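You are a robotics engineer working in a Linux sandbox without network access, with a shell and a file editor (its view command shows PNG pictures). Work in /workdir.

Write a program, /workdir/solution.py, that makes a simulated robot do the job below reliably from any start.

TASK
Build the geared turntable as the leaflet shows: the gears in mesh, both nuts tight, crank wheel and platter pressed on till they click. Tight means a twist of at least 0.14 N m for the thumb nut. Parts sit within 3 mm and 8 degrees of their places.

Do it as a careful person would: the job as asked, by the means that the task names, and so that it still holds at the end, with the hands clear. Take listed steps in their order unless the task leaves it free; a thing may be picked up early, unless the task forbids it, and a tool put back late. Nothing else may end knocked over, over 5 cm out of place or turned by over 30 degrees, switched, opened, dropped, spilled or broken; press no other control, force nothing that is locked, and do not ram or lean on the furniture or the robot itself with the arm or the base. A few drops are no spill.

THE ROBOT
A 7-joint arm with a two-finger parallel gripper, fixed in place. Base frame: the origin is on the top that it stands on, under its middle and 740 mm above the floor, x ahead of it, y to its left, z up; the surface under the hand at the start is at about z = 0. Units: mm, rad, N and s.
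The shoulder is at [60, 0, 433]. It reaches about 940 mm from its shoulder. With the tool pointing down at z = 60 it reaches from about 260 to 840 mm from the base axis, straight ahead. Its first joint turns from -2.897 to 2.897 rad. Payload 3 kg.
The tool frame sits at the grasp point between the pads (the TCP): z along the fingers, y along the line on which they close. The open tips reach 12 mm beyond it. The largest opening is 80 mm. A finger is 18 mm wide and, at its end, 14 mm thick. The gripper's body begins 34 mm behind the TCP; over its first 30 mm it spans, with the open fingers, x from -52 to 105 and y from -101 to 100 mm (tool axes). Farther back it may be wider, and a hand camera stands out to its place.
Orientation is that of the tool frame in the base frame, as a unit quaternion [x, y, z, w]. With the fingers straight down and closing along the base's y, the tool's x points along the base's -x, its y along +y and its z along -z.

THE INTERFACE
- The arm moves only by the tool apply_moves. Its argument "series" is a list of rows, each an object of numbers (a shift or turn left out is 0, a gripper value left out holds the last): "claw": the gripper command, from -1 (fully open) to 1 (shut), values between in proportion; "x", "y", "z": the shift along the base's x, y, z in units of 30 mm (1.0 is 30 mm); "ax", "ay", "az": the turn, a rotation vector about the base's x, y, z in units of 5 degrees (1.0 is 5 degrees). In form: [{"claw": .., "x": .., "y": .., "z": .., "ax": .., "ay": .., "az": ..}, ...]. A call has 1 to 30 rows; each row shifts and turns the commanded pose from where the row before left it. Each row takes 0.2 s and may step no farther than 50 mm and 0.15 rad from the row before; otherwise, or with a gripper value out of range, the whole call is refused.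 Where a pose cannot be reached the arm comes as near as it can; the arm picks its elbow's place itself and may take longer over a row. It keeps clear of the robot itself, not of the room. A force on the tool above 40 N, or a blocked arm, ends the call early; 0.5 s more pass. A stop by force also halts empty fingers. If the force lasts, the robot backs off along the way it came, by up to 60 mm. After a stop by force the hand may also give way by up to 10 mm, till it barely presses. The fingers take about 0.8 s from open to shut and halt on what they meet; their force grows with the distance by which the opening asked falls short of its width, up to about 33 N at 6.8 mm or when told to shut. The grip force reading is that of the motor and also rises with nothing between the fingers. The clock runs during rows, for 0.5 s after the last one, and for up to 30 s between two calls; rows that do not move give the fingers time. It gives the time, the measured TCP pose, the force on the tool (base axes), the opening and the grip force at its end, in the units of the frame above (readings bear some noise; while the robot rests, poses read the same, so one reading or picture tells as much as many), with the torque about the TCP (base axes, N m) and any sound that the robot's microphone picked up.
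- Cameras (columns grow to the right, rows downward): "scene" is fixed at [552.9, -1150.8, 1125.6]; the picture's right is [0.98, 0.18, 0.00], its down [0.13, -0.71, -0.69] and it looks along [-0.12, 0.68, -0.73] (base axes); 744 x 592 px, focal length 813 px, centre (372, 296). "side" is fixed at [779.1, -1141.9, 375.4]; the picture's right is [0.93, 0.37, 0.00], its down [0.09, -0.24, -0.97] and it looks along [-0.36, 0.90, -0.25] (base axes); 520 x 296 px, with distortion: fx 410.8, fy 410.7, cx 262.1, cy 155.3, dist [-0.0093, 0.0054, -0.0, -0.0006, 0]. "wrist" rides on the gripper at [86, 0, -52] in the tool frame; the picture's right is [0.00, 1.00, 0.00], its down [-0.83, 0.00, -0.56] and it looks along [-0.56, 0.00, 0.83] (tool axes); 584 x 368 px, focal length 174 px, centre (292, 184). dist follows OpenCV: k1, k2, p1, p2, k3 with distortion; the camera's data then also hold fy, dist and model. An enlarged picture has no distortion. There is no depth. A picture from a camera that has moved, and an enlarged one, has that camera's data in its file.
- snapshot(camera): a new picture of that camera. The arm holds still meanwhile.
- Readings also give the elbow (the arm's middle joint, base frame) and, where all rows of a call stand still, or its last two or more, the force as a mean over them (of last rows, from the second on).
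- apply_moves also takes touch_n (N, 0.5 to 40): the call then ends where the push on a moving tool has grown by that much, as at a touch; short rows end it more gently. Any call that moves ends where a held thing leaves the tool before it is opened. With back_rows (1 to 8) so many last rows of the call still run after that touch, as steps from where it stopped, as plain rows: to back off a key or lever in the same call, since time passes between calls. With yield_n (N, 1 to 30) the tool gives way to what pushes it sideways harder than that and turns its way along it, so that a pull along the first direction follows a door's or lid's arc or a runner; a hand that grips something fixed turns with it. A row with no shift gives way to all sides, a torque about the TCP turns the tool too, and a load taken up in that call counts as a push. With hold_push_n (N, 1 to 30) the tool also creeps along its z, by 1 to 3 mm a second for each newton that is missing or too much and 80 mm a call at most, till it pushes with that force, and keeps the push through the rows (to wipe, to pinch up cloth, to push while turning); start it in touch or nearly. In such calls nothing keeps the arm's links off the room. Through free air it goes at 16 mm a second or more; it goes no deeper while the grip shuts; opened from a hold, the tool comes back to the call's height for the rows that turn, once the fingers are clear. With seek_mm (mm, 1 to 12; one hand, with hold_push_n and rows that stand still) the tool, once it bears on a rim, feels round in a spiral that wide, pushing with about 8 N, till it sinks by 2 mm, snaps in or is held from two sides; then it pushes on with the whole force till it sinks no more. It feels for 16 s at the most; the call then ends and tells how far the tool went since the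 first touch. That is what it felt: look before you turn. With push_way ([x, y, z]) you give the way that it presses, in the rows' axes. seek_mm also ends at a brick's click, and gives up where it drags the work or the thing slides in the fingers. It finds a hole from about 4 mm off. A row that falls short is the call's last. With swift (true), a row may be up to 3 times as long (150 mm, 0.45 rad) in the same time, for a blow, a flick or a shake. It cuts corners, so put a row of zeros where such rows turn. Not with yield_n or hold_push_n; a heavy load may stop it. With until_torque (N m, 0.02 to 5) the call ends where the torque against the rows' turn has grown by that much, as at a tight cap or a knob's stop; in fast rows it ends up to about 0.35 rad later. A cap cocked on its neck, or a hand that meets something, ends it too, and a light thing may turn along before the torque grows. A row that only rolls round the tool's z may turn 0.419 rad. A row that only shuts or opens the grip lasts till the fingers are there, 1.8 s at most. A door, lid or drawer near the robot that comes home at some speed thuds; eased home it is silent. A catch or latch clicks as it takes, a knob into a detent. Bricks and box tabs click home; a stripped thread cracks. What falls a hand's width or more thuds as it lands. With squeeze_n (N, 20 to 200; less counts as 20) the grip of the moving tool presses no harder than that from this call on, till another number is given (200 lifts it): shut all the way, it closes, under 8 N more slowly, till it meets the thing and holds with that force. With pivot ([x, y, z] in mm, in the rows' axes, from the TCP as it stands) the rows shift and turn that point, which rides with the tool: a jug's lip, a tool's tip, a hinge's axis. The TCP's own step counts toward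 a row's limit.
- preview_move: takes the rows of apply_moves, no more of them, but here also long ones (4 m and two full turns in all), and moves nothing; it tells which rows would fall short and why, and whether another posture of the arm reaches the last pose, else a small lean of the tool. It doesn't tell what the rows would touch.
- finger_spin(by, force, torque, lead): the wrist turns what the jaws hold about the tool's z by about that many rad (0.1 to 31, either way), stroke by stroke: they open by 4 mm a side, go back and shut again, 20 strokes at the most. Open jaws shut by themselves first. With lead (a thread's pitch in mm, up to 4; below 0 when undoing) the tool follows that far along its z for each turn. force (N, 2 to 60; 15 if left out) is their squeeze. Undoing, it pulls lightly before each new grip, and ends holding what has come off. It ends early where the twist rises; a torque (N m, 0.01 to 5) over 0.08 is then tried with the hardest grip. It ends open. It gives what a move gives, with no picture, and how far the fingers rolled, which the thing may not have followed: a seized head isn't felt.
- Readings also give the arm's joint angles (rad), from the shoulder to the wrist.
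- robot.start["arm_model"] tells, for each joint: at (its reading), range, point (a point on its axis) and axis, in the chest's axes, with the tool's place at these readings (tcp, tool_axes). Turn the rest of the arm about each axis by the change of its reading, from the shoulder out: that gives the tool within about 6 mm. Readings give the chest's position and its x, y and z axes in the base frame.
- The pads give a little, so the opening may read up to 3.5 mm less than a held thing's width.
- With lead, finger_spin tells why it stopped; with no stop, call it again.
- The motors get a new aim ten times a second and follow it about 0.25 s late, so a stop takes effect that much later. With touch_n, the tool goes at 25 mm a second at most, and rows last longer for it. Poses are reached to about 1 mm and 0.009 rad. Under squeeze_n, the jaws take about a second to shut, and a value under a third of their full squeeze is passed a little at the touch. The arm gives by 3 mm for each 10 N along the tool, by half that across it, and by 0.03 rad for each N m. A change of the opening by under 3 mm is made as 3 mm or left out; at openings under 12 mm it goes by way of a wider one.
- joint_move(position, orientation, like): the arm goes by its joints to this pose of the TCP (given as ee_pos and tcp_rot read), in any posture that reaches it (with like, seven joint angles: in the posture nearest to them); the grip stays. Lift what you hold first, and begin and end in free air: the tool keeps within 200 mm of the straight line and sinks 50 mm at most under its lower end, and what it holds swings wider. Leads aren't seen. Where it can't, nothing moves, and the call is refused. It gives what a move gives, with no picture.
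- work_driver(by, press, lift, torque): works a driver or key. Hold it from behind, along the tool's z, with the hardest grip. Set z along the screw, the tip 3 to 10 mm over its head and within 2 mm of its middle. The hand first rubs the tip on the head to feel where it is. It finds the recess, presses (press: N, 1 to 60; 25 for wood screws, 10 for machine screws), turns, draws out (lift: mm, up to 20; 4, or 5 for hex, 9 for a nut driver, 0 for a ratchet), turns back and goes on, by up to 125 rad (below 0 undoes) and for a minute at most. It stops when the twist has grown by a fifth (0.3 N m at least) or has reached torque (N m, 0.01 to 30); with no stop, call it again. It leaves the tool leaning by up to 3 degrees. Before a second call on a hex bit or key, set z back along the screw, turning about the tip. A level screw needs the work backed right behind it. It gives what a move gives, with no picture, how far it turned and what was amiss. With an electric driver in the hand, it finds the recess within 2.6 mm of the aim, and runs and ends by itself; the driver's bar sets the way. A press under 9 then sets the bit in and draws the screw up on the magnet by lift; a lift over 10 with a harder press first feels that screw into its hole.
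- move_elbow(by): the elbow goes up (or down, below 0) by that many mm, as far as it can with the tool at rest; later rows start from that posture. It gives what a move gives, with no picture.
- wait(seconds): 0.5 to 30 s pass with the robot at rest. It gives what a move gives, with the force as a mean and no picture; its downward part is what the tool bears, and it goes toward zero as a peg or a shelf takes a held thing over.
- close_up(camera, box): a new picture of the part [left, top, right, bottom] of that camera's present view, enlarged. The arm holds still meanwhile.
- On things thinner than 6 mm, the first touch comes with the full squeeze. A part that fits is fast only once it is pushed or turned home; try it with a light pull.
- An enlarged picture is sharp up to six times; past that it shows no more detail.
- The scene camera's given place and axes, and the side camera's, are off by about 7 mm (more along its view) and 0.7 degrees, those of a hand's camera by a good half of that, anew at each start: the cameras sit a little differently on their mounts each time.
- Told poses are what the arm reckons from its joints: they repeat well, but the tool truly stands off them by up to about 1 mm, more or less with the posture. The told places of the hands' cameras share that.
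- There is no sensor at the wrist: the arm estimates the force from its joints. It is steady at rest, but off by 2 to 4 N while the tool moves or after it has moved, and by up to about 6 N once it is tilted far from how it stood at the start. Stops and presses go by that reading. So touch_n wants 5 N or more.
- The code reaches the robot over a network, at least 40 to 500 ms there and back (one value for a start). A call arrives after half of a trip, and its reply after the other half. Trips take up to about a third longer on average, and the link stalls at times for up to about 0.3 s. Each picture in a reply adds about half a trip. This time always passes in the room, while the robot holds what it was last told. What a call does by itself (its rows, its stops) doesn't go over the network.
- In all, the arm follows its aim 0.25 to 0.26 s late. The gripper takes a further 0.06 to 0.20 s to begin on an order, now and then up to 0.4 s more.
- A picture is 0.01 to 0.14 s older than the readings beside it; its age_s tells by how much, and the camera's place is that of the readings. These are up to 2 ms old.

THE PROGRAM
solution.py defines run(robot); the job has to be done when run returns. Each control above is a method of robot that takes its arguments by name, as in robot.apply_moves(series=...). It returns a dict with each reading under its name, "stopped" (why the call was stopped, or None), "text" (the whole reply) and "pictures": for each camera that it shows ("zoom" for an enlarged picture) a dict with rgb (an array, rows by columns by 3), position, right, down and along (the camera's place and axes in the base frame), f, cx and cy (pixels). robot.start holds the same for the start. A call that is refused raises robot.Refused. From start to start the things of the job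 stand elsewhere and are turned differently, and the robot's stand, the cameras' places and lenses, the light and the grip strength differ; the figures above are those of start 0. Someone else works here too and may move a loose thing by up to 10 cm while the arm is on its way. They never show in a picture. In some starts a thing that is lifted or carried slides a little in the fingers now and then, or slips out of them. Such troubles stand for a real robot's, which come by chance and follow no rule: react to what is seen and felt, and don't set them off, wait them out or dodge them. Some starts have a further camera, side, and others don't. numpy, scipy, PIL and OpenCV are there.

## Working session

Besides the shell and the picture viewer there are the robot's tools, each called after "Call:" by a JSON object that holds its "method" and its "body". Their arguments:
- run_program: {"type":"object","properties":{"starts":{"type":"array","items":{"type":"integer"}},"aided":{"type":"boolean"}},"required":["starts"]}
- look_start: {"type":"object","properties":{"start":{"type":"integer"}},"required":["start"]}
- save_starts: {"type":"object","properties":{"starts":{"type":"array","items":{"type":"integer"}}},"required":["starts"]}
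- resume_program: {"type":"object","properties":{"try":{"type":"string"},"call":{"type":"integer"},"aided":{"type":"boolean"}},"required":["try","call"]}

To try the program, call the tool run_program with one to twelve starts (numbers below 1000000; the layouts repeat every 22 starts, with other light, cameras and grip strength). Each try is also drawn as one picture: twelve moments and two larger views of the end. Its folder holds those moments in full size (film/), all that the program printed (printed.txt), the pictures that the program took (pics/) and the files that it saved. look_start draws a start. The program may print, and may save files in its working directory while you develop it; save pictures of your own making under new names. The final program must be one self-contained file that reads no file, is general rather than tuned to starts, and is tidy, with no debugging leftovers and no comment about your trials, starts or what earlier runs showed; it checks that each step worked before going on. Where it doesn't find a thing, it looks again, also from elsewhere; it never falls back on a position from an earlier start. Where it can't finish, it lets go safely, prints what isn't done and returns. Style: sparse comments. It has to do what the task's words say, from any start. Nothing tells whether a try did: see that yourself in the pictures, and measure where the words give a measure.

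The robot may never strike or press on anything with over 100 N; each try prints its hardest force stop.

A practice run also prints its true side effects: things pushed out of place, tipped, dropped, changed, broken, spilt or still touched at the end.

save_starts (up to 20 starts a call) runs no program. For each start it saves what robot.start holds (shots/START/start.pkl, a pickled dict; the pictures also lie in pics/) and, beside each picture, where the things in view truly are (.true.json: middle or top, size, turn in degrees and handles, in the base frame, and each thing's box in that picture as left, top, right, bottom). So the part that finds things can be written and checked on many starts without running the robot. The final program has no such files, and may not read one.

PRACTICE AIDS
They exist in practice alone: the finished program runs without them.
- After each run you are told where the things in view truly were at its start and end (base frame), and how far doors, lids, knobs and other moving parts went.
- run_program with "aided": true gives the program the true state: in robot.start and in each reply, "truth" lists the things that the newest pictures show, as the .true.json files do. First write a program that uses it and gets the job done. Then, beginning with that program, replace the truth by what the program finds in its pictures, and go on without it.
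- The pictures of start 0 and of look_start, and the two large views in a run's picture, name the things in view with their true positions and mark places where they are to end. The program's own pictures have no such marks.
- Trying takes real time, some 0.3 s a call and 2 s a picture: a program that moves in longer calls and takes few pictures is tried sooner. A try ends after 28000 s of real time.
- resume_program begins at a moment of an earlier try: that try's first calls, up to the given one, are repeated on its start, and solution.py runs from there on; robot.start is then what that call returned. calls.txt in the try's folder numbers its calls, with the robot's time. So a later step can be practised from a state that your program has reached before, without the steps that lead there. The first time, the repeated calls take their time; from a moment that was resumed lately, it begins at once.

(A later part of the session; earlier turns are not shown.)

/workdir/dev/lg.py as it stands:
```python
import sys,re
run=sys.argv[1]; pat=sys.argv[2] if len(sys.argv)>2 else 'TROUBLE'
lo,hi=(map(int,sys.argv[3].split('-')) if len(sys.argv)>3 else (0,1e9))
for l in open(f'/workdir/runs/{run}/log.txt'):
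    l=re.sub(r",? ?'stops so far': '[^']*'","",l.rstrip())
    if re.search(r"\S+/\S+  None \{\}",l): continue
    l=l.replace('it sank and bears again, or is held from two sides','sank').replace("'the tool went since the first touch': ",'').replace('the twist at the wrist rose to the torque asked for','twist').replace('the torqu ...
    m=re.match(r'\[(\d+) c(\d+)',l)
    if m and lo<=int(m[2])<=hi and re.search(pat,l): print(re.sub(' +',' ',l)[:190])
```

Call:
{"method": "run_program", "body": {"starts": [1,2,5,8,10,12,0,6,14,16,18,20], "aided": true}}

```text
start 1: the program ran to its end; ended at 1300 s after 1237 calls; force stops 0; side effects: none; picture: runs/036_start1/film.png
truly, at the start (base frame, mm): thrust bearing middle [560.0, -518.0, 4.0], turned -53.0 degrees; bridge pillar middle [654.0, -109.0, 18.0], turned -90.0 degrees; thrust bearing middle [822.0, -196.0, 4.0], turned -132.0 degrees; bridge pillar middle [784.0, -286.0, 18.0], turned -55.0 degrees; short spacer middle [444.0, -277.0, 8.0], turned -171.0 degrees; long spacer middle [547.0, 6.0, 13.0], turned 116.0 degrees; drive gear middle [335.0, -166.0, 24.0], turned -89.0 degrees; double gear middle [505.0, 45.0, 9.0], turned 34.0 degrees; double gear middle [490.0, -336.0, 9.0], turned -15.0 degrees; platter gear middle [242.0, 109.0, 15.0], turned -62.0 degrees; gear bridge middle [567.0, -114.0, 15.0], turned -49.0 degrees; thumb nut middle [728.0, -266.0, 6.0], turned 8.0 degrees; thumb nut middle [733.0, -149.0, 6.0], turned -179.0 degrees; crank wheel middle [314.0, -313.0, 20.0], turned -136.0 degrees; platter middle [755.0, -451.0, 10.0], turned -33.0 degrees; turntable base middle [516.0, -191.0, 32.0], turned -45.0 degrees
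truly, at the end (base frame, mm): thrust bearing middle [560.0, -518.0, 4.0], turned -53.0 degrees; bridge pillar middle [492.0, -85.0, 11.0], turned 157.0 degrees; thrust bearing middle [822.0, -196.0, 4.0], turned -132.0 degrees; bridge pillar middle [659.0, -332.0, 18.0], turned -63.0 degrees; short spacer middle [587.0, -376.0, 8.0], turned -172.0 degrees; long spacer middle [417.0, -7.0, 13.0], turned 126.0 degrees; drive gear middle [361.0, -205.0, 24.0], turned -47.0 degrees; double gear middle [505.0, 45.0, 9.0], turned 34.0 degrees; double gear middle [474.0, -346.0, 9.0], turned -22.0 degrees; platter gear middle [242.0, 109.0, 15.0], turned -62.0 degrees; gear bridge middle [532.0, -170.0, 13.0], turned -43.0 degrees; thumb nut middle [671.0, -262.0, 6.0], turned 7.0 degrees; thumb nut middle [469.0, -125.0, 21.0], turned 125.0 degrees; crank wheel middle [361.0, -290.0, 20.0], turned -11.0 degrees; platter middle [755.0, -451.0, 10.0], turned -33.0 degrees; turntable base middle [516.0, -191.0, 32.0], turned -45.0 degrees
0 built; troubles 11 t 1299.5

start 2: the program ran to its end; ended at 929 s after 957 calls; force stops 1, the hardest at 40 N; side effects: none; picture: runs/036_start2/film.png
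truly, at the start (base frame, mm): thrust bearing middle [313.0, -81.0, 4.0], turned -108.0 degrees; bridge pillar middle [344.0, 0.0, 18.0], turned 110.0 degrees; thrust bearing middle [285.0, 50.0, 4.0], turned -83.0 degrees; bridge pillar middle [286.0, 146.0, 18.0], turned -153.0 degrees; short spacer middle [497.0, 315.0, 8.0], turned -12.0 degrees; long spacer middle [486.0, -74.0, 13.0], turned -139.0 degrees; drive gear middle [470.0, 358.0, 24.0], turned -82.0 degrees; double gear middle [662.0, 469.0, 9.0], turned -55.0 degrees; double gear middle [422.0, 291.0, 9.0], turned -47.0 degrees; platter gear middle [764.0, 286.0, 15.0], turned -3.0 degrees; gear bridge middle [653.0, 154.0, 15.0], turned -127.0 degrees; thumb nut middle [392.0, 3.0, 6.0], turned -45.0 degrees; thumb nut middle [400.0, 191.0, 6.0], turned 145.0 degrees; crank wheel middle [570.0, 386.0, 20.0], turned -77.0 degrees; platter middle [431.0, 58.0, 10.0], turned 2.0 degrees; parts rest middle [653.0, 154.0, 6.0], turned -127.0 degrees
truly, at the end (base frame, mm): thrust bearing middle [439.0, 28.0, 4.0], turned -95.0 degrees; bridge pillar middle [326.0, 226.0, 18.0], turned 150.0 degrees; thrust bearing middle [285.0, 50.0, 4.0], turned -83.0 degrees; bridge pillar middle [286.0, 146.0, 18.0], turned -153.0 degrees; short spacer middle [497.0, 315.0, 8.0], turned -12.0 degrees; long spacer middle [481.0, 70.0, 13.0], turned -123.0 degrees; drive gear middle [466.0, 395.0, 24.0], turned -87.0 degrees; double gear middle [662.0, 469.0, 9.0], turned -55.0 degrees; double gear middle [422.0, 291.0, 9.0], turned -47.0 degrees; platter gear middle [548.0, 482.0, 15.0], turned 19.0 degrees; gear bridge middle [568.0, 214.0, 13.0], turned -135.0 degrees; thumb nut middle [392.0, 3.0, 6.0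], turned -45.0 degrees; thumb nut middle [397.0, 212.0, 6.0], turned 149.0 degrees; crank wheel middle [570.0, 386.0, 20.0], turned -77.0 degrees; platter middle [397.0, 99.0, 10.0], turned -4.0 degrees; turntable base middle [552.0, 226.0, 32.0], turned -135.0 degrees
0 built; troubles 10 t 928.6

start 5: the program ran to its end; ended at 171 s after 189 calls; force stops 0; side effects: none; picture: runs/036_start5/film.png
truly, at the start (base frame, mm): thrust bearing middle [478.0, 57.0, 4.0], turned -6.0 degrees; bridge pillar middle [688.0, 122.0, 18.0], turned -10.0 degrees; thrust bearing middle [557.0, -31.0, 4.0], turned 87.0 degrees; bridge pillar middle [501.0, 4.0, 18.0], turned 9.0 degrees; short spacer middle [407.0, 7.0, 8.0], turned 89.0 degrees; long spacer middle [558.0, 33.0, 13.0], turned 63.0 degrees; drive gear middle [363.0, 279.0, 24.0], turned 65.0 degrees; double gear middle [277.0, 216.0, 9.0], turned -178.0 degrees; double gear middle [164.0, 270.0, 9.0], turned -142.0 degrees; platter gear middle [365.0, -71.0, 15.0], turned -37.0 degrees; gear bridge middle [523.0, 245.0, 15.0], turned 12.0 degrees; thumb nut middle [677.0, 66.0, 6.0], turned 52.0 degrees; thumb nut middle [828.0, 312.0, 6.0], turned -57.0 degrees; crank wheel middle [298.0, 68.0, 20.0], turned 70.0 degrees; platter middle [702.0, 265.0, 10.0], turned 5.0 degrees; turntable base middle [500.0, 130.0, 32.0], turned 0.0 degrees
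truly, at the end (base frame, mm): thrust bearing middle [478.0, 57.0, 4.0], turned -6.0 degrees; bridge pillar middle [688.0, 122.0, 18.0], turned -10.0 degrees; thrust bearing middle [557.0, -31.0, 4.0], turned 87.0 degrees; bridge pillar middle [501.0, 4.0, 18.0], turned 9.0 degrees; short spacer middle [407.0, 7.0, 8.0], turned 89.0 degrees; long spacer middle [555.0, 130.0, 22.0], turned 65.0 degrees; drive gear middle [641.0, -9.0, 24.0], turned 9.0 degrees; double gear middle [277.0, 216.0, 9.0], turned -178.0 degrees; double gear middle [164.0, 270.0, 9.0], turned -142.0 degrees; platter gear middle [365.0, -71.0, 15.0], turned -37.0 degrees; gear bridge middle [523.0, 245.0, 15.0], turned 12.0 degrees; thumb nut middle [677.0, 66.0, 6.0], turned 52.0 degrees; thumb nut middle [828.0, 312.0, 6.0], turned -57.0 degrees; crank wheel middle [298.0, 68.0, 20.0], turned 70.0 degrees; platter middle [702.0, 265.0, 10.0], turned 5.0 degrees; turntable base middle [500.0, 130.0, 32.0], turned 0.0 degrees
^^^^^^^^^
  File "solution.py", line 202, in follow
    self.call("apply_moves", series=rows, **options)
    ~~~~~~~~~^^^^^^^^^^^^^^^^^^^^^^^^^^^^^^^^^^^^^^^
  File "solution.py", line 1853, in g
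    r=f(self,*a,**k)
  File "solution.py", line 182, in call
    self.read(getattr(self.robot, name)(**options))
              ~~~~~~~~~~~~~~~~~~~~~~~~~^^^^^^^^^^^
  File "solution.py", line 1924, in apply_moves
    arm=B[0].arm; arm.read(f(series=rows)); arm.aim=arm.pose; LOG('DROPPED '+B[0].held.kind.name+f' at {arm.pose.p.round()}'); B[0].held=None
                                                                             ^^^^^^^^^^^^^^
AttributeError: 'NoneType' object has no attribute 'kind'

0 built; troubles 1 t 171.4

start 8: the program ran to its end; ended at 1631 s after 1736 calls; force stops 0; side effects: none; picture: runs/036_start8/film.png
truly, at the start (base frame, mm): thrust bearing middle [364.0, -41.0, 4.0], turned 14.0 degrees; bridge pillar middle [404.0, 140.0, 18.0], turned -57.0 degrees; thrust bearing middle [325.0, 75.0, 4.0], turned -53.0 degrees; bridge pillar middle [389.0, 319.0, 18.0], turned 27.0 degrees; short spacer middle [574.0, 110.0, 8.0], turned 98.0 degrees; long spacer middle [587.0, 163.0, 13.0], turned -108.0 degrees; drive gear middle [662.0, 567.0, 24.0], turned -130.0 degrees; double gear middle [495.0, 483.0, 9.0], turned -59.0 degrees; double gear middle [703.0, 407.0, 9.0], turned 37.0 degrees; platter gear middle [358.0, 417.0, 15.0], turned -17.0 degrees; gear bridge middle [538.0, 227.0, 15.0], turned -137.0 degrees; thumb nut middle [301.0, 116.0, 6.0], turned -7.0 degrees; thumb nut middle [317.0, 231.0, 6.0], turned -89.0 degrees; crank wheel middle [837.0, 340.0, 20.0], turned -148.0 degrees; platter middle [447.0, 66.0, 10.0], turned 96.0 degrees
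truly, at the end (base frame, mm): thrust bearing middle [364.0, -41.0, 4.0], turned 14.0 degrees; bridge pillar middle [349.0, 113.0, 18.0], turned -150.0 degrees; thrust bearing middle [325.0, 75.0, 4.0], turned -53.0 degrees; bridge pillar middle [515.0, 351.0, 16.0], turned -65.0 degrees; short spacer middle [498.0, 222.0, 7.0], turned 173.0 degrees; long spacer middle [326.0, 312.0, 13.0], turned -63.0 degrees; drive gear middle [439.0, 509.0, 24.0], turned -57.0 degrees; double gear middle [548.0, 507.0, 9.0], turned -60.0 degrees; double gear middle [703.0, 407.0, 9.0], turned 37.0 degrees; platter gear middle [382.0, 396.0, 15.0], turned -22.0 degrees; gear bridge middle [498.0, 279.0, 13.0], turned -137.0 degrees; thumb nut middle [312.0, 240.0, 6.0], turned 11.0 degrees; thumb nut middle [499.0, 329.0, 20.0], turned -174.0 degrees; crank wheel middle [837.0, 340.0, 20.0], turned -148.0 degrees; platter middle [241.0, 312.0, 10.0], turned 106.0 degrees; turntable base middle [481.0, 297.0, 32.0], turned -135.0 degrees
0 built; troubles 18 t 1630.9

start 10: the program ran to its end; ended at 1169 s after 1067 calls; force stops 0; side effects: none; picture: runs/036_start10/film.png
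truly, at the start (base frame, mm): thrust bearing middle [707.0, 201.0, 4.0], turned 135.0 degrees; bridge pillar middle [650.0, 252.0, 18.0], turned -9.0 degrees; thrust bearing middle [764.0, 406.0, 4.0], turned 66.0 degrees; bridge pillar middle [682.0, 378.0, 18.0], turned -28.0 degrees; short spacer middle [453.0, 43.0, 8.0], turned -97.0 degrees; long spacer middle [549.0, 314.0, 13.0], turned -168.0 degrees; drive gear middle [595.0, 104.0, 24.0], turned -37.0 degrees; double gear middle [264.0, 243.0, 9.0], turned -35.0 degrees; double gear middle [480.0, 119.0, 9.0], turned 1.0 degrees; platter gear middle [392.0, 105.0, 15.0], turned -82.0 degrees; gear bridge middle [494.0, 384.0, 15.0], turned -7.0 degrees; thumb nut middle [826.0, 202.0, 6.0], turned -85.0 degrees; thumb nut middle [773.0, 46.0, 6.0], turned 173.0 degrees; crank wheel middle [306.0, 352.0, 20.0], turned 128.0 degrees; platter middle [766.0, 287.0, 10.0], turned 103.0 degrees; leaflet middle [469.0, 544.0, 133.0], turned -3.0 degrees
truly, at the end (base frame, mm): 
0 built; troubles 11 t 1169.0

start 12: the program ran to its end; ended at 687 s after 436 calls; force stops 0; side effects: none; picture: runs/036_start12/film.png
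truly, at the start (base frame, mm): thrust bearing middle [254.0, 765.0, 4.0], turned 83.0 degrees; bridge pillar middle [51.0, 792.0, 18.0], turned -92.0 degrees; thrust bearing middle [271.0, 538.0, 4.0], turned 79.0 degrees; bridge pillar middle [81.0, 760.0, 18.0], turned -59.0 degrees; short spacer middle [105.0, 654.0, 8.0], turned -166.0 degrees; long spacer middle [204.0, 588.0, 13.0], turned -42.0 degrees; drive gear middle [289.0, 155.0, 24.0], turned -28.0 degrees; double gear middle [53.0, 267.0, 9.0], turned 155.0 degrees; double gear middle [408.0, 294.0, 9.0], turned 163.0 degrees; platter gear middle [289.0, 245.0, 15.0], turned -155.0 degrees; gear bridge middle [52.0, 501.0, 15.0], turned 86.0 degrees; thumb nut middle [116.0, 610.0, 6.0], turned 139.0 degrees; thumb nut middle [364.0, 456.0, 6.0], turned -154.0 degrees; crank wheel middle [270.0, 405.0, 20.0], turned 137.0 degrees; platter middle [35.0, 651.0, 10.0], turned 93.0 degrees; leaflet middle [-145.0, 551.0, 133.0], turned 81.0 degrees
truly, at the end (base frame, mm): thrust bearing middle [254.0, 765.0, 4.0], turned 83.0 degrees; bridge pillar middle [189.0, 671.0, 18.0], turned -73.0 degrees; thrust bearing middle [271.0, 538.0, 4.0], turned 79.0 degrees; bridge pillar middle [247.0, 676.0, 7.0], turned -72.0 degrees; short spacer middle [105.0, 654.0, 8.0], turned -166.0 degrees; long spacer middle [170.0, 505.0, 22.0], turned -42.0 degrees; drive gear middle [311.0, 331.0, 24.0], turned -9.0 degrees; double gear middle [53.0, 267.0, 9.0], turned 155.0 degrees; double gear middle [408.0, 294.0, 9.0], turned 163.0 degrees; platter gear middle [289.0, 245.0, 15.0], turned -155.0 degrees; gear bridge middle [52.0, 501.0, 15.0], turned 86.0 degrees; thumb nut middle [116.0, 610.0, 6.0], turned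 139.0 degrees; thumb nut middle [364.0, 456.0, 6.0], turned -154.0 degrees; crank wheel middle [270.0, 405.0, 20.0], turned 137.0 degrees; platter middle [35.0, 651.0, 10.0], turned 93.0 degrees; turntable base middle [170.0, 450.0, 32.0], turned 90.0 degrees
^^^^^^^^^
  File "solution.py", line 202, in follow
    self.call("apply_moves", series=rows, **options)
    ~~~~~~~~~^^^^^^^^^^^^^^^^^^^^^^^^^^^^^^^^^^^^^^^
  File "solution.py", line 1853, in g
    r=f(self,*a,**k)
  File "solution.py", line 182, in call
    self.read(getattr(self.robot, name)(**options))
              ~~~~~~~~~~~~~~~~~~~~~~~~~^^^^^^^^^^^
  File "solution.py", line 1924, in apply_moves
    arm=B[0].arm; arm.read(f(series=rows)); arm.aim=arm.pose; LOG('DROPPED '+B[0].held.kind.name+f' at {arm.pose.p.round()}'); B[0].held=None
                                                                             ^^^^^^^^^^^^^^
AttributeError: 'NoneType' object has no attribute 'kind'

0 built; troubles 2 t 686.7

start 0: the program ran to its end; ended at 1277 s after 846 calls; force stops 0; side effects: none; picture: runs/036_start0/film.png
truly, at the start (base frame, mm): thrust bearing middle [555.0, -379.0, 4.0], turned -173.0 degrees; bridge pillar middle [696.0, -320.0, 18.0], turned -110.0 degrees; thrust bearing middle [480.0, -413.0, 4.0], turned -3.0 degrees; bridge pillar middle [604.0, -370.0, 18.0], turned 149.0 degrees; short spacer middle [364.0, -84.0, 8.0], turned 49.0 degrees; long spacer middle [657.0, -406.0, 13.0], turned 14.0 degrees; drive gear middle [325.0, 25.0, 24.0], turned -24.0 degrees; double gear middle [299.0, -121.0, 9.0], turned -78.0 degrees; double gear middle [311.0, -362.0, 9.0], turned -77.0 degrees; platter gear middle [229.0, -285.0, 15.0], turned 164.0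 degrees; gear bridge middle [597.0, -166.0, 15.0], turned -35.0 degrees; thumb nut middle [630.0, -314.0, 6.0], turned -46.0 degrees; thumb nut middle [697.0, -252.0, 6.0], turned -27.0 degrees; crank wheel middle [409.0, -38.0, 20.0], turned -36.0 degrees; platter middle [790.0, -392.0, 10.0], turned 174.0 degrees; leaflet middle [655.0, 35.0, 133.0], turned -51.0 degrees
truly, at the end (base frame, mm): thrust bearing middle [467.0, -213.0, 14.0], turned -160.0 degrees; bridge pillar middle [545.0, -290.0, 27.0], turned -31.0 degrees; thrust bearing middle [441.0, -187.0, 14.0], turned 21.0 degrees; bridge pillar middle [413.0, -160.0, 27.0], turned 158.0 degrees; short spacer middle [492.0, -238.0, 18.0], turned 33.0 degrees; long spacer middle [518.0, -264.0, 22.0], turned 22.0 degrees; drive gear middle [440.0, -187.0, 41.0], turned -54.0 degrees; double gear middle [492.0, -238.0, 34.0], turned -78.0 degrees; double gear middle [466.0, -213.0, 26.0], turned -47.0 degrees; platter gear middle [519.0, -264.0, 49.0], turned -167.0 degrees; gear bridge middle [479.0, -225.0, 48.0], turned -45.0 degrees; thumb nut middle [555.0, -134.0, 8.0], turned -135.0 degrees; thumb nut middle [697.0, -252.0, 6.0], turned -27.0 degrees; crank wheel middle [409.0, -38.0, 20.0], turned -36.0 degrees; platter middle [790.0, -392.0, 10.0], turned 174.0 degrees; turntable base middle [479.0, -226.0, 32.0], turned -45.0 degrees

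  File "solution.py", line 1807, in build
    self.fetch(step.kind)
    ~~~~~~~~~~^^^^^^^^^^^
  File "solution.py", line 1500, in fetch
    self.pick(kind)
    ~~~~~~~~~^^^^^^
  File "solution.py", line 1420, in pick
    thing, grasp, above = self.line_up(kind)
                          ~~~~~~~~~~~~^^^^^^
  File "solution.py", line 1853, in g
    r=f(self,*a,**k)
  File "solution.py", line 1387, in line_up
    grasp = self.first_in_reach(grasps(room, thing, self.arm.aim), kind)
  File "solution.py", line 1853, in g
    r=f(self,*a,**k)
  File "solution.py", line 1380, in first_in_reach
    raise Trouble(f"the {kind.name} can't be reached")
<run_path>.Trouble: the thumb nut can't be reached

11 built; troubles 14 t 1276.0

start 6: the program ran to its end; ended at 1994 s after 1274 calls; force stops 1, the hardest at 40 N; side effects: tt pillar1 is still touched; picture: runs/036_start6/film.png
truly, at the start (base frame, mm): thrust bearing middle [617.0, 3.0, 4.0], turned 117.0 degrees; bridge pillar middle [558.0, 6.0, 18.0], turned -156.0 degrees; thrust bearing middle [643.0, 138.0, 4.0], turned -21.0 degrees; bridge pillar middle [813.0, 349.0, 18.0], turned -176.0 degrees; short spacer middle [646.0, 69.0, 8.0], turned 88.0 degrees; long spacer middle [516.0, 165.0, 13.0], turned 168.0 degrees; drive gear middle [254.0, 102.0, 24.0], turned 152.0 degrees; double gear middle [326.0, 96.0, 9.0], turned -9.0 degrees; double gear middle [329.0, 201.0, 9.0], turned 72.0 degrees; platter gear middle [352.0, 284.0, 15.0], turned -70.0 degrees; gear bridge middle [518.0, 347.0, 15.0], turned -14.0 degrees; thumb nut middle [677.0, 338.0, 6.0], turned -4.0 degrees; thumb nut middle [802.0, 120.0, 6.0], turned 144.0 degrees; crank wheel middle [227.0, 355.0, 20.0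], turned 47.0 degrees; platter middle [750.0, 312.0, 10.0], turned -26.0 degrees; turntable base middle [550.0, 230.0, 32.0], turned 0.0 degrees
truly, at the end (base frame, mm): thrust bearing middle [492.0, 229.0, 13.0], turned 155.0 degrees; bridge pillar middle [464.0, 220.0, 27.0], turned -126.0 degrees; thrust bearing middle [528.0, 229.0, 14.0], turned 2.0 degrees; bridge pillar middle [453.0, 229.0, 89.0], turned -157.0 degrees; short spacer middle [565.0, 229.0, 18.0], turned 105.0 degrees; long spacer middle [601.0, 229.0, 22.0], turned -111.0 degrees; drive gear middle [492.0, 229.0, 40.0], turned 175.0 degrees; double gear middle [564.0, 229.0, 34.0], turned -31.0 degrees; double gear middle [528.0, 229.0, 26.0], turned 55.0 degrees; platter gear middle [601.0, 229.0, 49.0], turned -92.0 degrees; gear bridge middle [518.0, 347.0, 15.0], turned -14.0 degrees; thumb nut middle [677.0, 338.0, 6.0], turned -4.0 degrees; thumb nut middle [802.0, 120.0, 6.0], turned 144.0 degrees; crank wheel middle [227.0, 355.0, 20.0], turned 47.0 degrees; platter middle [750.0, 312.0, 10.0], turned -26.0 degrees; turntable base middle [546.0, 229.0, 32.0], turned 0.0 degrees
Traceback (most recent call last):
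  File "solution.py", line 1953, in run
    for step in STEPS: CUR[0]=step; b.build(step)
                                    ~~~~~~~^^^^^^
  File "solution.py", line 1814, in build
    raise troubles[-1]
  File "solution.py", line 1810, in build
    self.drive_home(step)
    ~~~~~~~~~~~~~~~^^^^^^
  File "solution.py", line 1747, in drive_home
    raise Trouble(f"the {step.kind.name} sticks on its post")
<run_path>.Trouble: the pillar sticks on its post

8 built; troubles 16 t 1994.2

start 14: the program ran to its end; ended at 7279 s after 5865 calls; force stops 0; side effects: none; picture: runs/036_start14/film.png
truly, at the start (base frame, mm): thrust bearing middle [689.0, -225.0, 4.0], turned -122.0 degrees; bridge pillar middle [544.0, -317.0, 18.0], turned 156.0 degrees; thrust bearing middle [619.0, -320.0, 4.0], turned 32.0 degrees; bridge pillar middle [722.0, -165.0, 18.0], turned 167.0 degrees; short spacer middle [433.0, -279.0, 8.0], turned -177.0 degrees; long spacer middle [569.0, -501.0, 13.0], turned 71.0 degrees; drive gear middle [390.0, -331.0, 24.0], turned 95.0 degrees; double gear middle [191.0, -186.0, 9.0], turned 125.0 degrees; double gear middle [435.0, -23.0, 9.0], turned -4.0 degrees; platter gear middle [296.0, -61.0, 15.0], turned -68.0 degrees; gear bridge middle [610.0, -90.0, 15.0], turned -20.0 degrees; thumb nut middle [390.0, -200.0, 6.0], turned -148.0 degrees; thumb nut middle [697.0, -270.0, 6.0], turned 49.0 degrees; crank wheel middle [274.0, -244.0, 20.0], turned 53.0 degrees; platter middle [745.0, -400.0, 10.0], turned -151.0 degrees; turntable base middle [516.0, -191.0, 32.0], turned -45.0 degrees
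truly, at the end (base frame, mm): thrust bearing middle [500.0, -177.0, 13.0], turned -111.0 degrees; bridge pillar middle [447.0, -125.0, 27.0], turned 173.0 degrees; thrust bearing middle [474.0, -152.0, 13.0], turned 38.0 degrees; bridge pillar middle [579.0, -255.0, 27.0], turned 149.0 degrees; short spacer middle [526.0, -203.0, 18.0], turned -76.0 degrees; long spacer middle [552.0, -229.0, 22.0], turned 121.0 degrees; drive gear middle [474.0, -152.0, 40.0], turned 5.0 degrees; double gear middle [526.0, -203.0, 34.0], turned 129.0 degrees; double gear middle [500.0, -178.0, 25.0], turned 26.0 degrees; platter gear middle [552.0, -229.0, 49.0], turned -63.0 degrees; gear bridge middle [512.0, -190.0, 48.0], turned -45.0 degrees; thumb nut middle [446.0, -125.0, 56.0], turned 120.0 degrees; thumb nut middle [697.0, -270.0, 6.0], turned 49.0 degrees; crank wheel middle [274.0, -244.0, 20.0], turned 53.0 degrees; platter middle [745.0, -400.0, 10.0], turned -151.0 degrees; turntable base middle [513.0, -190.0, 32.0], turned -44.0 degrees
Traceback (most recent call last):
  File "solution.py", line 1953, in run
    for step in STEPS: CUR[0]=step; b.build(step)
                                    ~~~~~~~^^^^^^
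  File "solution.py", line 1814, in build
    raise troubles[-1]
  File "solution.py", line 1811, in build
    raise Trouble(f"the {step.kind.name} does not get to its seat")
<run_path>.Trouble: the thumb nut does not get to its seat

11 built; troubles 14 t 7278.9

start 16: the program ran to its end; ended at 2112 s after 1368 calls; force stops 0; side effects: none; picture: runs/036_start16/film.png
truly, at the start (base frame, mm): thrust bearing middle [194.0, 675.0, 4.0], turned -79.0 degrees; bridge pillar middle [296.0, 513.0, 18.0], turned -148.0 degrees; thrust bearing middle [368.0, 402.0, 4.0], turned -91.0 degrees; bridge pillar middle [460.0, 735.0, 18.0], turned 83.0 degrees; short spacer middle [466.0, 466.0, 8.0], turned 78.0 degrees; long spacer middle [307.0, 555.0, 13.0], turned 67.0 degrees; drive gear middle [142.0, 297.0, 24.0], turned 124.0 degrees; double gear middle [-27.0, 254.0, 9.0], turned -158.0 degrees; double gear middle [-47.0, 456.0, 9.0], turned -51.0 degrees; platter gear middle [17.0, 344.0, 15.0], turned -94.0 degrees; gear bridge middle [58.0, 568.0, 15.0], turned 33.0 degrees; thumb nut middle [309.0, 363.0, 6.0], turned -166.0 degrees; thumb nut middle [294.0, 665.0, 6.0], turned 76.0 degrees; crank wheel middle [220.0, 401.0, 20.0], turned -42.0 degrees; platter middle [285.0, 763.0, 10.0], turned 146.0 degrees; parts rest middle [58.0, 568.0, 6.0], turned 33.0 degrees
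truly, at the end (base frame, mm): thrust bearing middle [143.0, 468.0, 14.0], turned -69.0 degrees; bridge pillar middle [90.0, 415.0, 27.0], turned -132.0 degrees; thrust bearing middle [117.0, 442.0, 13.0], turned -68.0 degrees; bridge pillar middle [223.0, 546.0, 27.0], turned 65.0 degrees; short spacer middle [169.0, 494.0, 18.0], turned 108.0 degrees; long spacer middle [195.0, 519.0, 22.0], turned 68.0 degrees; drive gear middle [117.0, 442.0, 40.0], turned 138.0 degrees; double gear middle [169.0, 493.0, 34.0], turned -4.0 degrees; double gear middle [143.0, 468.0, 26.0], turned -81.0 degrees; platter gear middle [195.0, 519.0, 49.0], turned -22.0 degrees; gear bridge middle [157.0, 481.0, 47.0], turned 44.0 degrees; thumb nut middle [90.0, 415.0, 56.0], turned -150.0 degrees; thumb nut middle [222.0, 546.0, 56.0], turned 65.0 degrees; crank wheel middle [117.0, 442.0, 74.0], turned -43.0 degrees; platter middle [195.0, 519.0, 63.0], turned 103.0 degrees; turntable base middle [156.0, 480.0, 32.0], turned 45.0 degrees
15 built; troubles 4 t 2111.6

start 18: the program ran to its end; ended at 1950 s after 1368 calls; force stops 0; side effects: tt nut1 on the floor; picture: runs/036_start18/film.png
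truly, at the start (base frame, mm): thrust bearing middle [737.0, 327.0, 4.0], turned -141.0 degrees; bridge pillar middle [662.0, 153.0, 18.0], turned 29.0 degrees; thrust bearing middle [479.0, 145.0, 4.0], turned -17.0 degrees; bridge pillar middle [804.0, 213.0, 18.0], turned 118.0 degrees; short spacer middle [725.0, 110.0, 8.0], turned -11.0 degrees; long spacer middle [828.0, 83.0, 13.0], turned 137.0 degrees; drive gear middle [611.0, 69.0, 24.0], turned 93.0 degrees; double gear middle [313.0, 169.0, 9.0], turned 124.0 degrees; double gear middle [442.0, 66.0, 9.0], turned 29.0 degrees; platter gear middle [134.0, 384.0, 15.0], turned 64.0 degrees; gear bridge middle [430.0, 332.0, 15.0], turned 1.0 degrees; thumb nut middle [552.0, 54.0, 6.0], turned -34.0 degrees; thumb nut middle [659.0, 88.0, 6.0], turned 126.0 degrees; crank wheel middle [278.0, 311.0, 20.0], turned -104.0 degrees; platter middle [661.0, 270.0, 10.0], turned 11.0 degrees; parts rest middle [430.0, 332.0, 6.0], turned 1.0 degrees
truly, at the end (base frame, mm): thrust bearing middle [482.0, 228.0, 14.0], turned -143.0 degrees; bridge pillar middle [407.0, 227.0, 27.0], turned 51.0 degrees; thrust bearing middle [445.0, 228.0, 13.0], turned 22.0 degrees; bridge pillar middle [592.0, 229.0, 27.0], turned 125.0 degrees; short spacer middle [518.0, 228.0, 18.0], turned 3.0 degrees; long spacer middle [555.0, 228.0, 22.0], turned 154.0 degrees; drive gear middle [445.0, 227.0, 40.0], turned 107.0 degrees; double gear middle [518.0, 228.0, 34.0], turned 117.0 degrees; double gear middle [482.0, 228.0, 26.0], turned 0.0 degrees; platter gear middle [554.0, 228.0, 49.0], turned 13.0 degrees; gear bridge middle [499.0, 228.0, 47.0], turned 0.0 degrees; thumb nut middle [407.0, 227.0, 56.0], turned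 -22.0 degrees; thumb nut middle [1639.0, 243.0, -730.0], turned -2.0 degrees; crank wheel middle [278.0, 311.0, 20.0], turned -104.0 degrees; platter middle [661.0, 270.0, 10.0], turned 11.0 degrees; turntable base middle [500.0, 228.0, 32.0], turned 1.0 degrees
d(step)
                                    ~~~~~~~^^^^^^
  File "solution.py", line 1814, in build
    raise troubles[-1]
  File "solution.py", line 1807, in build
    self.fetch(step.kind)
    ~~~~~~~~~~^^^^^^^^^^^
  File "solution.py", line 1500, in fetch
    self.pick(kind)
    ~~~~~~~~~^^^^^^
  File "solution.py", line 1420, in pick
    thing, grasp, above = self.line_up(kind)
                          ~~~~~~~~~~~~^^^^^^
  File "solution.py", line 1853, in g
    r=f(self,*a,**k)
  File "solution.py", line 1386, in line_up
    thing = self.find(kind)
  File "solution.py", line 1366, in find
    raise Missing(f"no {kind.name} is to be seen")
<run_path>.Missing: no thumb nut is to be seen

12 built; troubles 19 t 1940.0

start 20: the program ran to its end; ended at 4698 s after 4394 calls; force stops 0; side effects: none; picture: runs/036_start20/film.png
truly, at the start (base frame, mm): thrust bearing middle [462.0, 16.0, 4.0], turned -113.0 degrees; bridge pillar middle [690.0, 115.0, 18.0], turned -100.0 degrees; thrust bearing middle [667.0, 276.0, 4.0], turned -173.0 degrees; bridge pillar middle [543.0, 150.0, 18.0], turned -149.0 degrees; short spacer middle [498.0, 118.0, 8.0], turned 122.0 degrees; long spacer middle [413.0, 51.0, 13.0], turned 12.0 degrees; drive gear middle [609.0, 142.0, 24.0], turned 174.0 degrees; double gear middle [263.0, 259.0, 9.0], turned 130.0 degrees; double gear middle [223.0, 119.0, 9.0], turned -156.0 degrees; platter gear middle [106.0, 321.0, 15.0], turned 48.0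 degrees; gear bridge middle [491.0, 362.0, 15.0], turned 1.0 degrees; thumb nut middle [826.0, 222.0, 6.0], turned -158.0 degrees; thumb nut middle [800.0, 113.0, 6.0], turned 2.0 degrees; crank wheel middle [383.0, 122.0, 20.0], turned 45.0 degrees; platter middle [720.0, 24.0, 10.0], turned 2.0 degrees; leaflet middle [387.0, 524.0, 133.0], turned 1.0 degrees
truly, at the end (base frame, mm): thrust bearing middle [398.0, 229.0, 13.0], turned -82.0 degrees; bridge pillar middle [359.0, 229.0, 27.0], turned -68.0 degrees; thrust bearing middle [434.0, 229.0, 14.0], turned -160.0 degrees; bridge pillar middle [546.0, 228.0, 27.0], turned -125.0 degrees; short spacer middle [471.0, 228.0, 18.0], turned 135.0 degrees; long spacer middle [507.0, 228.0, 22.0], turned 30.0 degrees; drive gear middle [397.0, 229.0, 40.0], turned -165.0 degrees; double gear middle [434.0, 228.0, 26.0], turned 101.0 degrees; double gear middle [471.0, 229.0, 34.0], turned 172.0 degrees; platter gear middle [507.0, 227.0, 49.0], turned -19.0 degrees; gear bridge middle [453.0, 228.0, 47.0], turned -1.0 degrees; thumb nut middle [545.0, 228.0, 56.0], turned -6.0 degrees; thumb nut middle [359.0, 230.0, 56.0], turned 18.0 degrees; crank wheel middle [383.0, 122.0, 20.0], turned 45.0 degrees; platter middle [720.0, 24.0, 10.0], turned 2.0 degrees; turntable base middle [452.0, 228.0, 32.0], turned -1.0 degrees
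Traceback (most recent call last):
  File "solution.py", line 1953, in run
    for step in STEPS: CUR[0]=step; b.build(step)
                                    ~~~~~~~^^^^^^
  File "solution.py", line 1814, in build
    raise troubles[-1]
  File "solution.py", line 1811, in build
    raise Trouble(f"the {step.kind.name} does not get to its seat")
<run_path>.Trouble: the thumb nut does not get to its seat

12 built; troubles 27 t 4698.3
```

```bash
cd /workdir; for s in 14 20; do echo == $s; python3 dev/lg.py 036_start$s 'TROUBLE|TWIST|DROP|INSPECT thumb|lower 50' | cut -c1-120 | head -32; python3 dev/lg.py 036_start$s 'TWIST' | awk '{printf "%s ",$5}'; echo; done
```

```text
== 14
[261 c222 v83] DROPPED short spacer at [ 525. -207. 95.]
[261 c222 v83] TROUBLE injected @apply_moves<call<follow<line<move<travel<thread_on<thread_on<build
[356 c299 v109] TROUBLE the part is not where it was gripped @check_hold<pick<fetch<build
[809 c644 v204] TROUBLE the arm was stopped (stopped in row 5: the held thing left the tool; the commanded pose is now t
[826 c662 v212] INSPECT thumb nut None
[859 c686 v220] lower 50.5: 0.5 F0
[933 c754 v220] TWIST -0.034
[968 c774 v222] INSPECT thumb nut [ 0.14 -0.35 -2.43] y-44.9 m0.83 Terr[ 0.6 -0.5 -2. ] y-88 t180
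[986 c783 v222] lower 50.5: -2.4 F2
[1060 c851 v222] TWIST 0.025
[1092 c870 v224] INSPECT thumb nut [ 0.6 -0.4 -2.15] y-44.9 m0.81 Terr[ 0.5 0.4 -1.8] y69 t180
[1107 c879 v224] lower 50.5: -2.2 F0
[1175 c943 v224] TWIST -0.025
[1206 c962 v226] INSPECT thumb nut [ 0.68 0.34 -2.17] y-44.6 m0.83 Terr[ 0.7 -0.3 -1.8] y-138 t180
[1215 c967 v226] lower 50.5: -2.2 F0
[1288 c1035 v226] TWIST -0.031
[1319 c1054 v228] INSPECT thumb nut [ 0.57 0.02 -1.97] y-44.7 m0.88 Terr[ 0.5 0.3 -1.6] y27 t180
[1333 c1063 v228] lower 50.5: -2.0 F0
[1407 c1131 v228] TWIST -0.077
[1433 c1146 v228] TROUBLE the thumb nut does not get to its seat @build
[1445 c1159 v236] INSPECT thumb nut [ 0.53 -0.47 -2.19] y-44.6 m0.83 Terr[-0. 0.3 -1.8] y-170 t180
[1454 c1165 v236] lower 50.5: -2.2 F0
[1529 c1233 v236] TWIST -0.010
[1561 c1252 v238] INSPECT thumb nut [ 0.4 -0.02 -2.5 ] y-44.7 m0.86 Terr[ 0.5 -0.3 -2.1] y-5 t180
[1574 c1260 v238] lower 50.5: -2.5 F-0
[1644 c1324 v238] TWIST 0.037
[1676 c1343 v240] INSPECT thumb nut [ 0.61 0.03 -2.15] y-44.7 m0.87 Terr[ 0.7 -0.3 -1.8] y157 t180
[1690 c1352 v240] lower 50.5: -2.1 F0
[1764 c1420 v240] TWIST 0.067
[1798 c1440 v242] INSPECT thumb nut [ 0.37 -0.31 -2.21] y-44.6 m0.82 Terr[ 0.5 0.6 -1.8] y-37 t180
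[1809 c1447 v242] lower 50.5: -2.2 F-0
[1883 c1515 v242] TWIST 0.065
-0.034 0.025 -0.025 -0.031 -0.077 -0.010 0.037 0.067 0.065 -0.109 -0.018 -0.053 -0.033 -0.053 0.022 0.017 0.036 0.014 -0.045 -0.066 0.057 -0.038 -0.010 0.045 0.032 0.001 -0.138 0.003 -0.010 -0.002 -0.020 0.071 0.027 0.095 -0.063 0.046 0.053 -0.045 -0.005 -0.059 -0.052 0.066 0.087 0.054 -0.025 -0.001 -0.055 -0.025 -0.099 0.040 -0.024 -0.086 -0.029 0.005 -0.055 
== 20
[298 c295 v105] DROPPED drive gear at [415. 226. 109.]
[298 c295 v105] TROUBLE injected @apply_moves<call<follow<line<move<travel<thread_on<thread_on<build
[598 c569 v185] TROUBLE the pillar sticks on its post @drive_home<build
[786 c739 v236] lower 50.5: 6.1 F1
[930 c827 v238] INSPECT thumb nut [ 0.41 -0.2 -0.37] y0.4 m0.80 Terr[ 0.8 0.6 -1.4] y23 t0
[943 c836 v238] lower 50.5: -0.4 F0
[999 c901 v238] TWIST 0.169
[1007 c910 v240] INSPECT thumb nut [ 0.62 -0.16 -0.6 ] y0.2 m0.83 Terr[ 0.6 0. -1.6] y16 t0
[1032 c934 v246] TROUBLE the arm was stopped (stopped in row 4: the held thing left the tool; the commanded pose is now 
[1069 c976 v262] DROPPED thumb nut at [542. 230. 94.]
[1069 c976 v262] TROUBLE injected @apply_moves<call<follow<line<move<travel<thread_on<thread_on<build
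[1082 c993 v269] INSPECT thumb nut None
[1110 c1021 v278] lower 50.5: 0.1 F-0
[1166 c1085 v278] TWIST -0.042
[1195 c1105 v280] INSPECT thumb nut [ 0.45 -0.7 -2.19] y0.2 m0.79 Terr[ 0.7 -0.1 -3.2] y176 t180
[1207 c1114 v280] lower 50.5: -2.2 F0
[1266 c1181 v280] TWIST -0.051
[1295 c1201 v282] INSPECT thumb nut [ 0.59 0.33 -2.35] y0.0 m0.81 Terr[-0. -0.1 -3.3] y-20 t180
[1302 c1206 v282] lower 50.5: -2.4 F-0
[1357 c1270 v282] TWIST 0.095
[1385 c1289 v284] INSPECT thumb nut [ 0.4 0.57 -2.25] y-0.0 m0.78 Terr[ 0.8 -0.7 -3.2] y142 t180
[1392 c1294 v284] lower 50.5: -2.3 F0
[1448 c1358 v284] TWIST 0.015
[1478 c1378 v286] INSPECT thumb nut [ 0.49 0.2 -2.12] y-0.3 m0.86 Terr[ 0.1 -0.1 -3.1] y-56 t180
[1489 c1386 v286] lower 50.5: -2.1 F0
[1544 c1450 v286] TWIST -0.057
[1567 c1465 v286] TROUBLE the thumb nut does not get to its seat @build
[1624 c1488 v294] TROUBLE the fingers met something @close_in<rescue<recover<build
[1634 c1501 v298] TROUBLE there is no clear way @travel<examine<fallen_in_view<rescue<recover<build
[1634 c1501 v298] TROUBLE there is no clear way @travel<examine<fallen_in_view<rescue<recover<build
[1643 c1505 v299] TROUBLE there is no clear way @travel<examine<fallen_in_view<rescue<recover<build
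[1643 c1505 v299] TROUBLE there is no clear way @travel<examine<fallen_in_view<rescue<recover<build
0.169 -0.042 -0.051 0.095 0.015 -0.057 -0.016 -0.036 -0.043 -0.043 0.111 -0.012 -0.007 0.001 0.026 -0.060 0.020 -0.006 0.018 0.015 0.091 -0.030 -0.106 0.015 0.031 -0.027 0.022 0.014 0.006 -0.023 0.031 0.015 0.011 0.042 0.045 -0.002 
```

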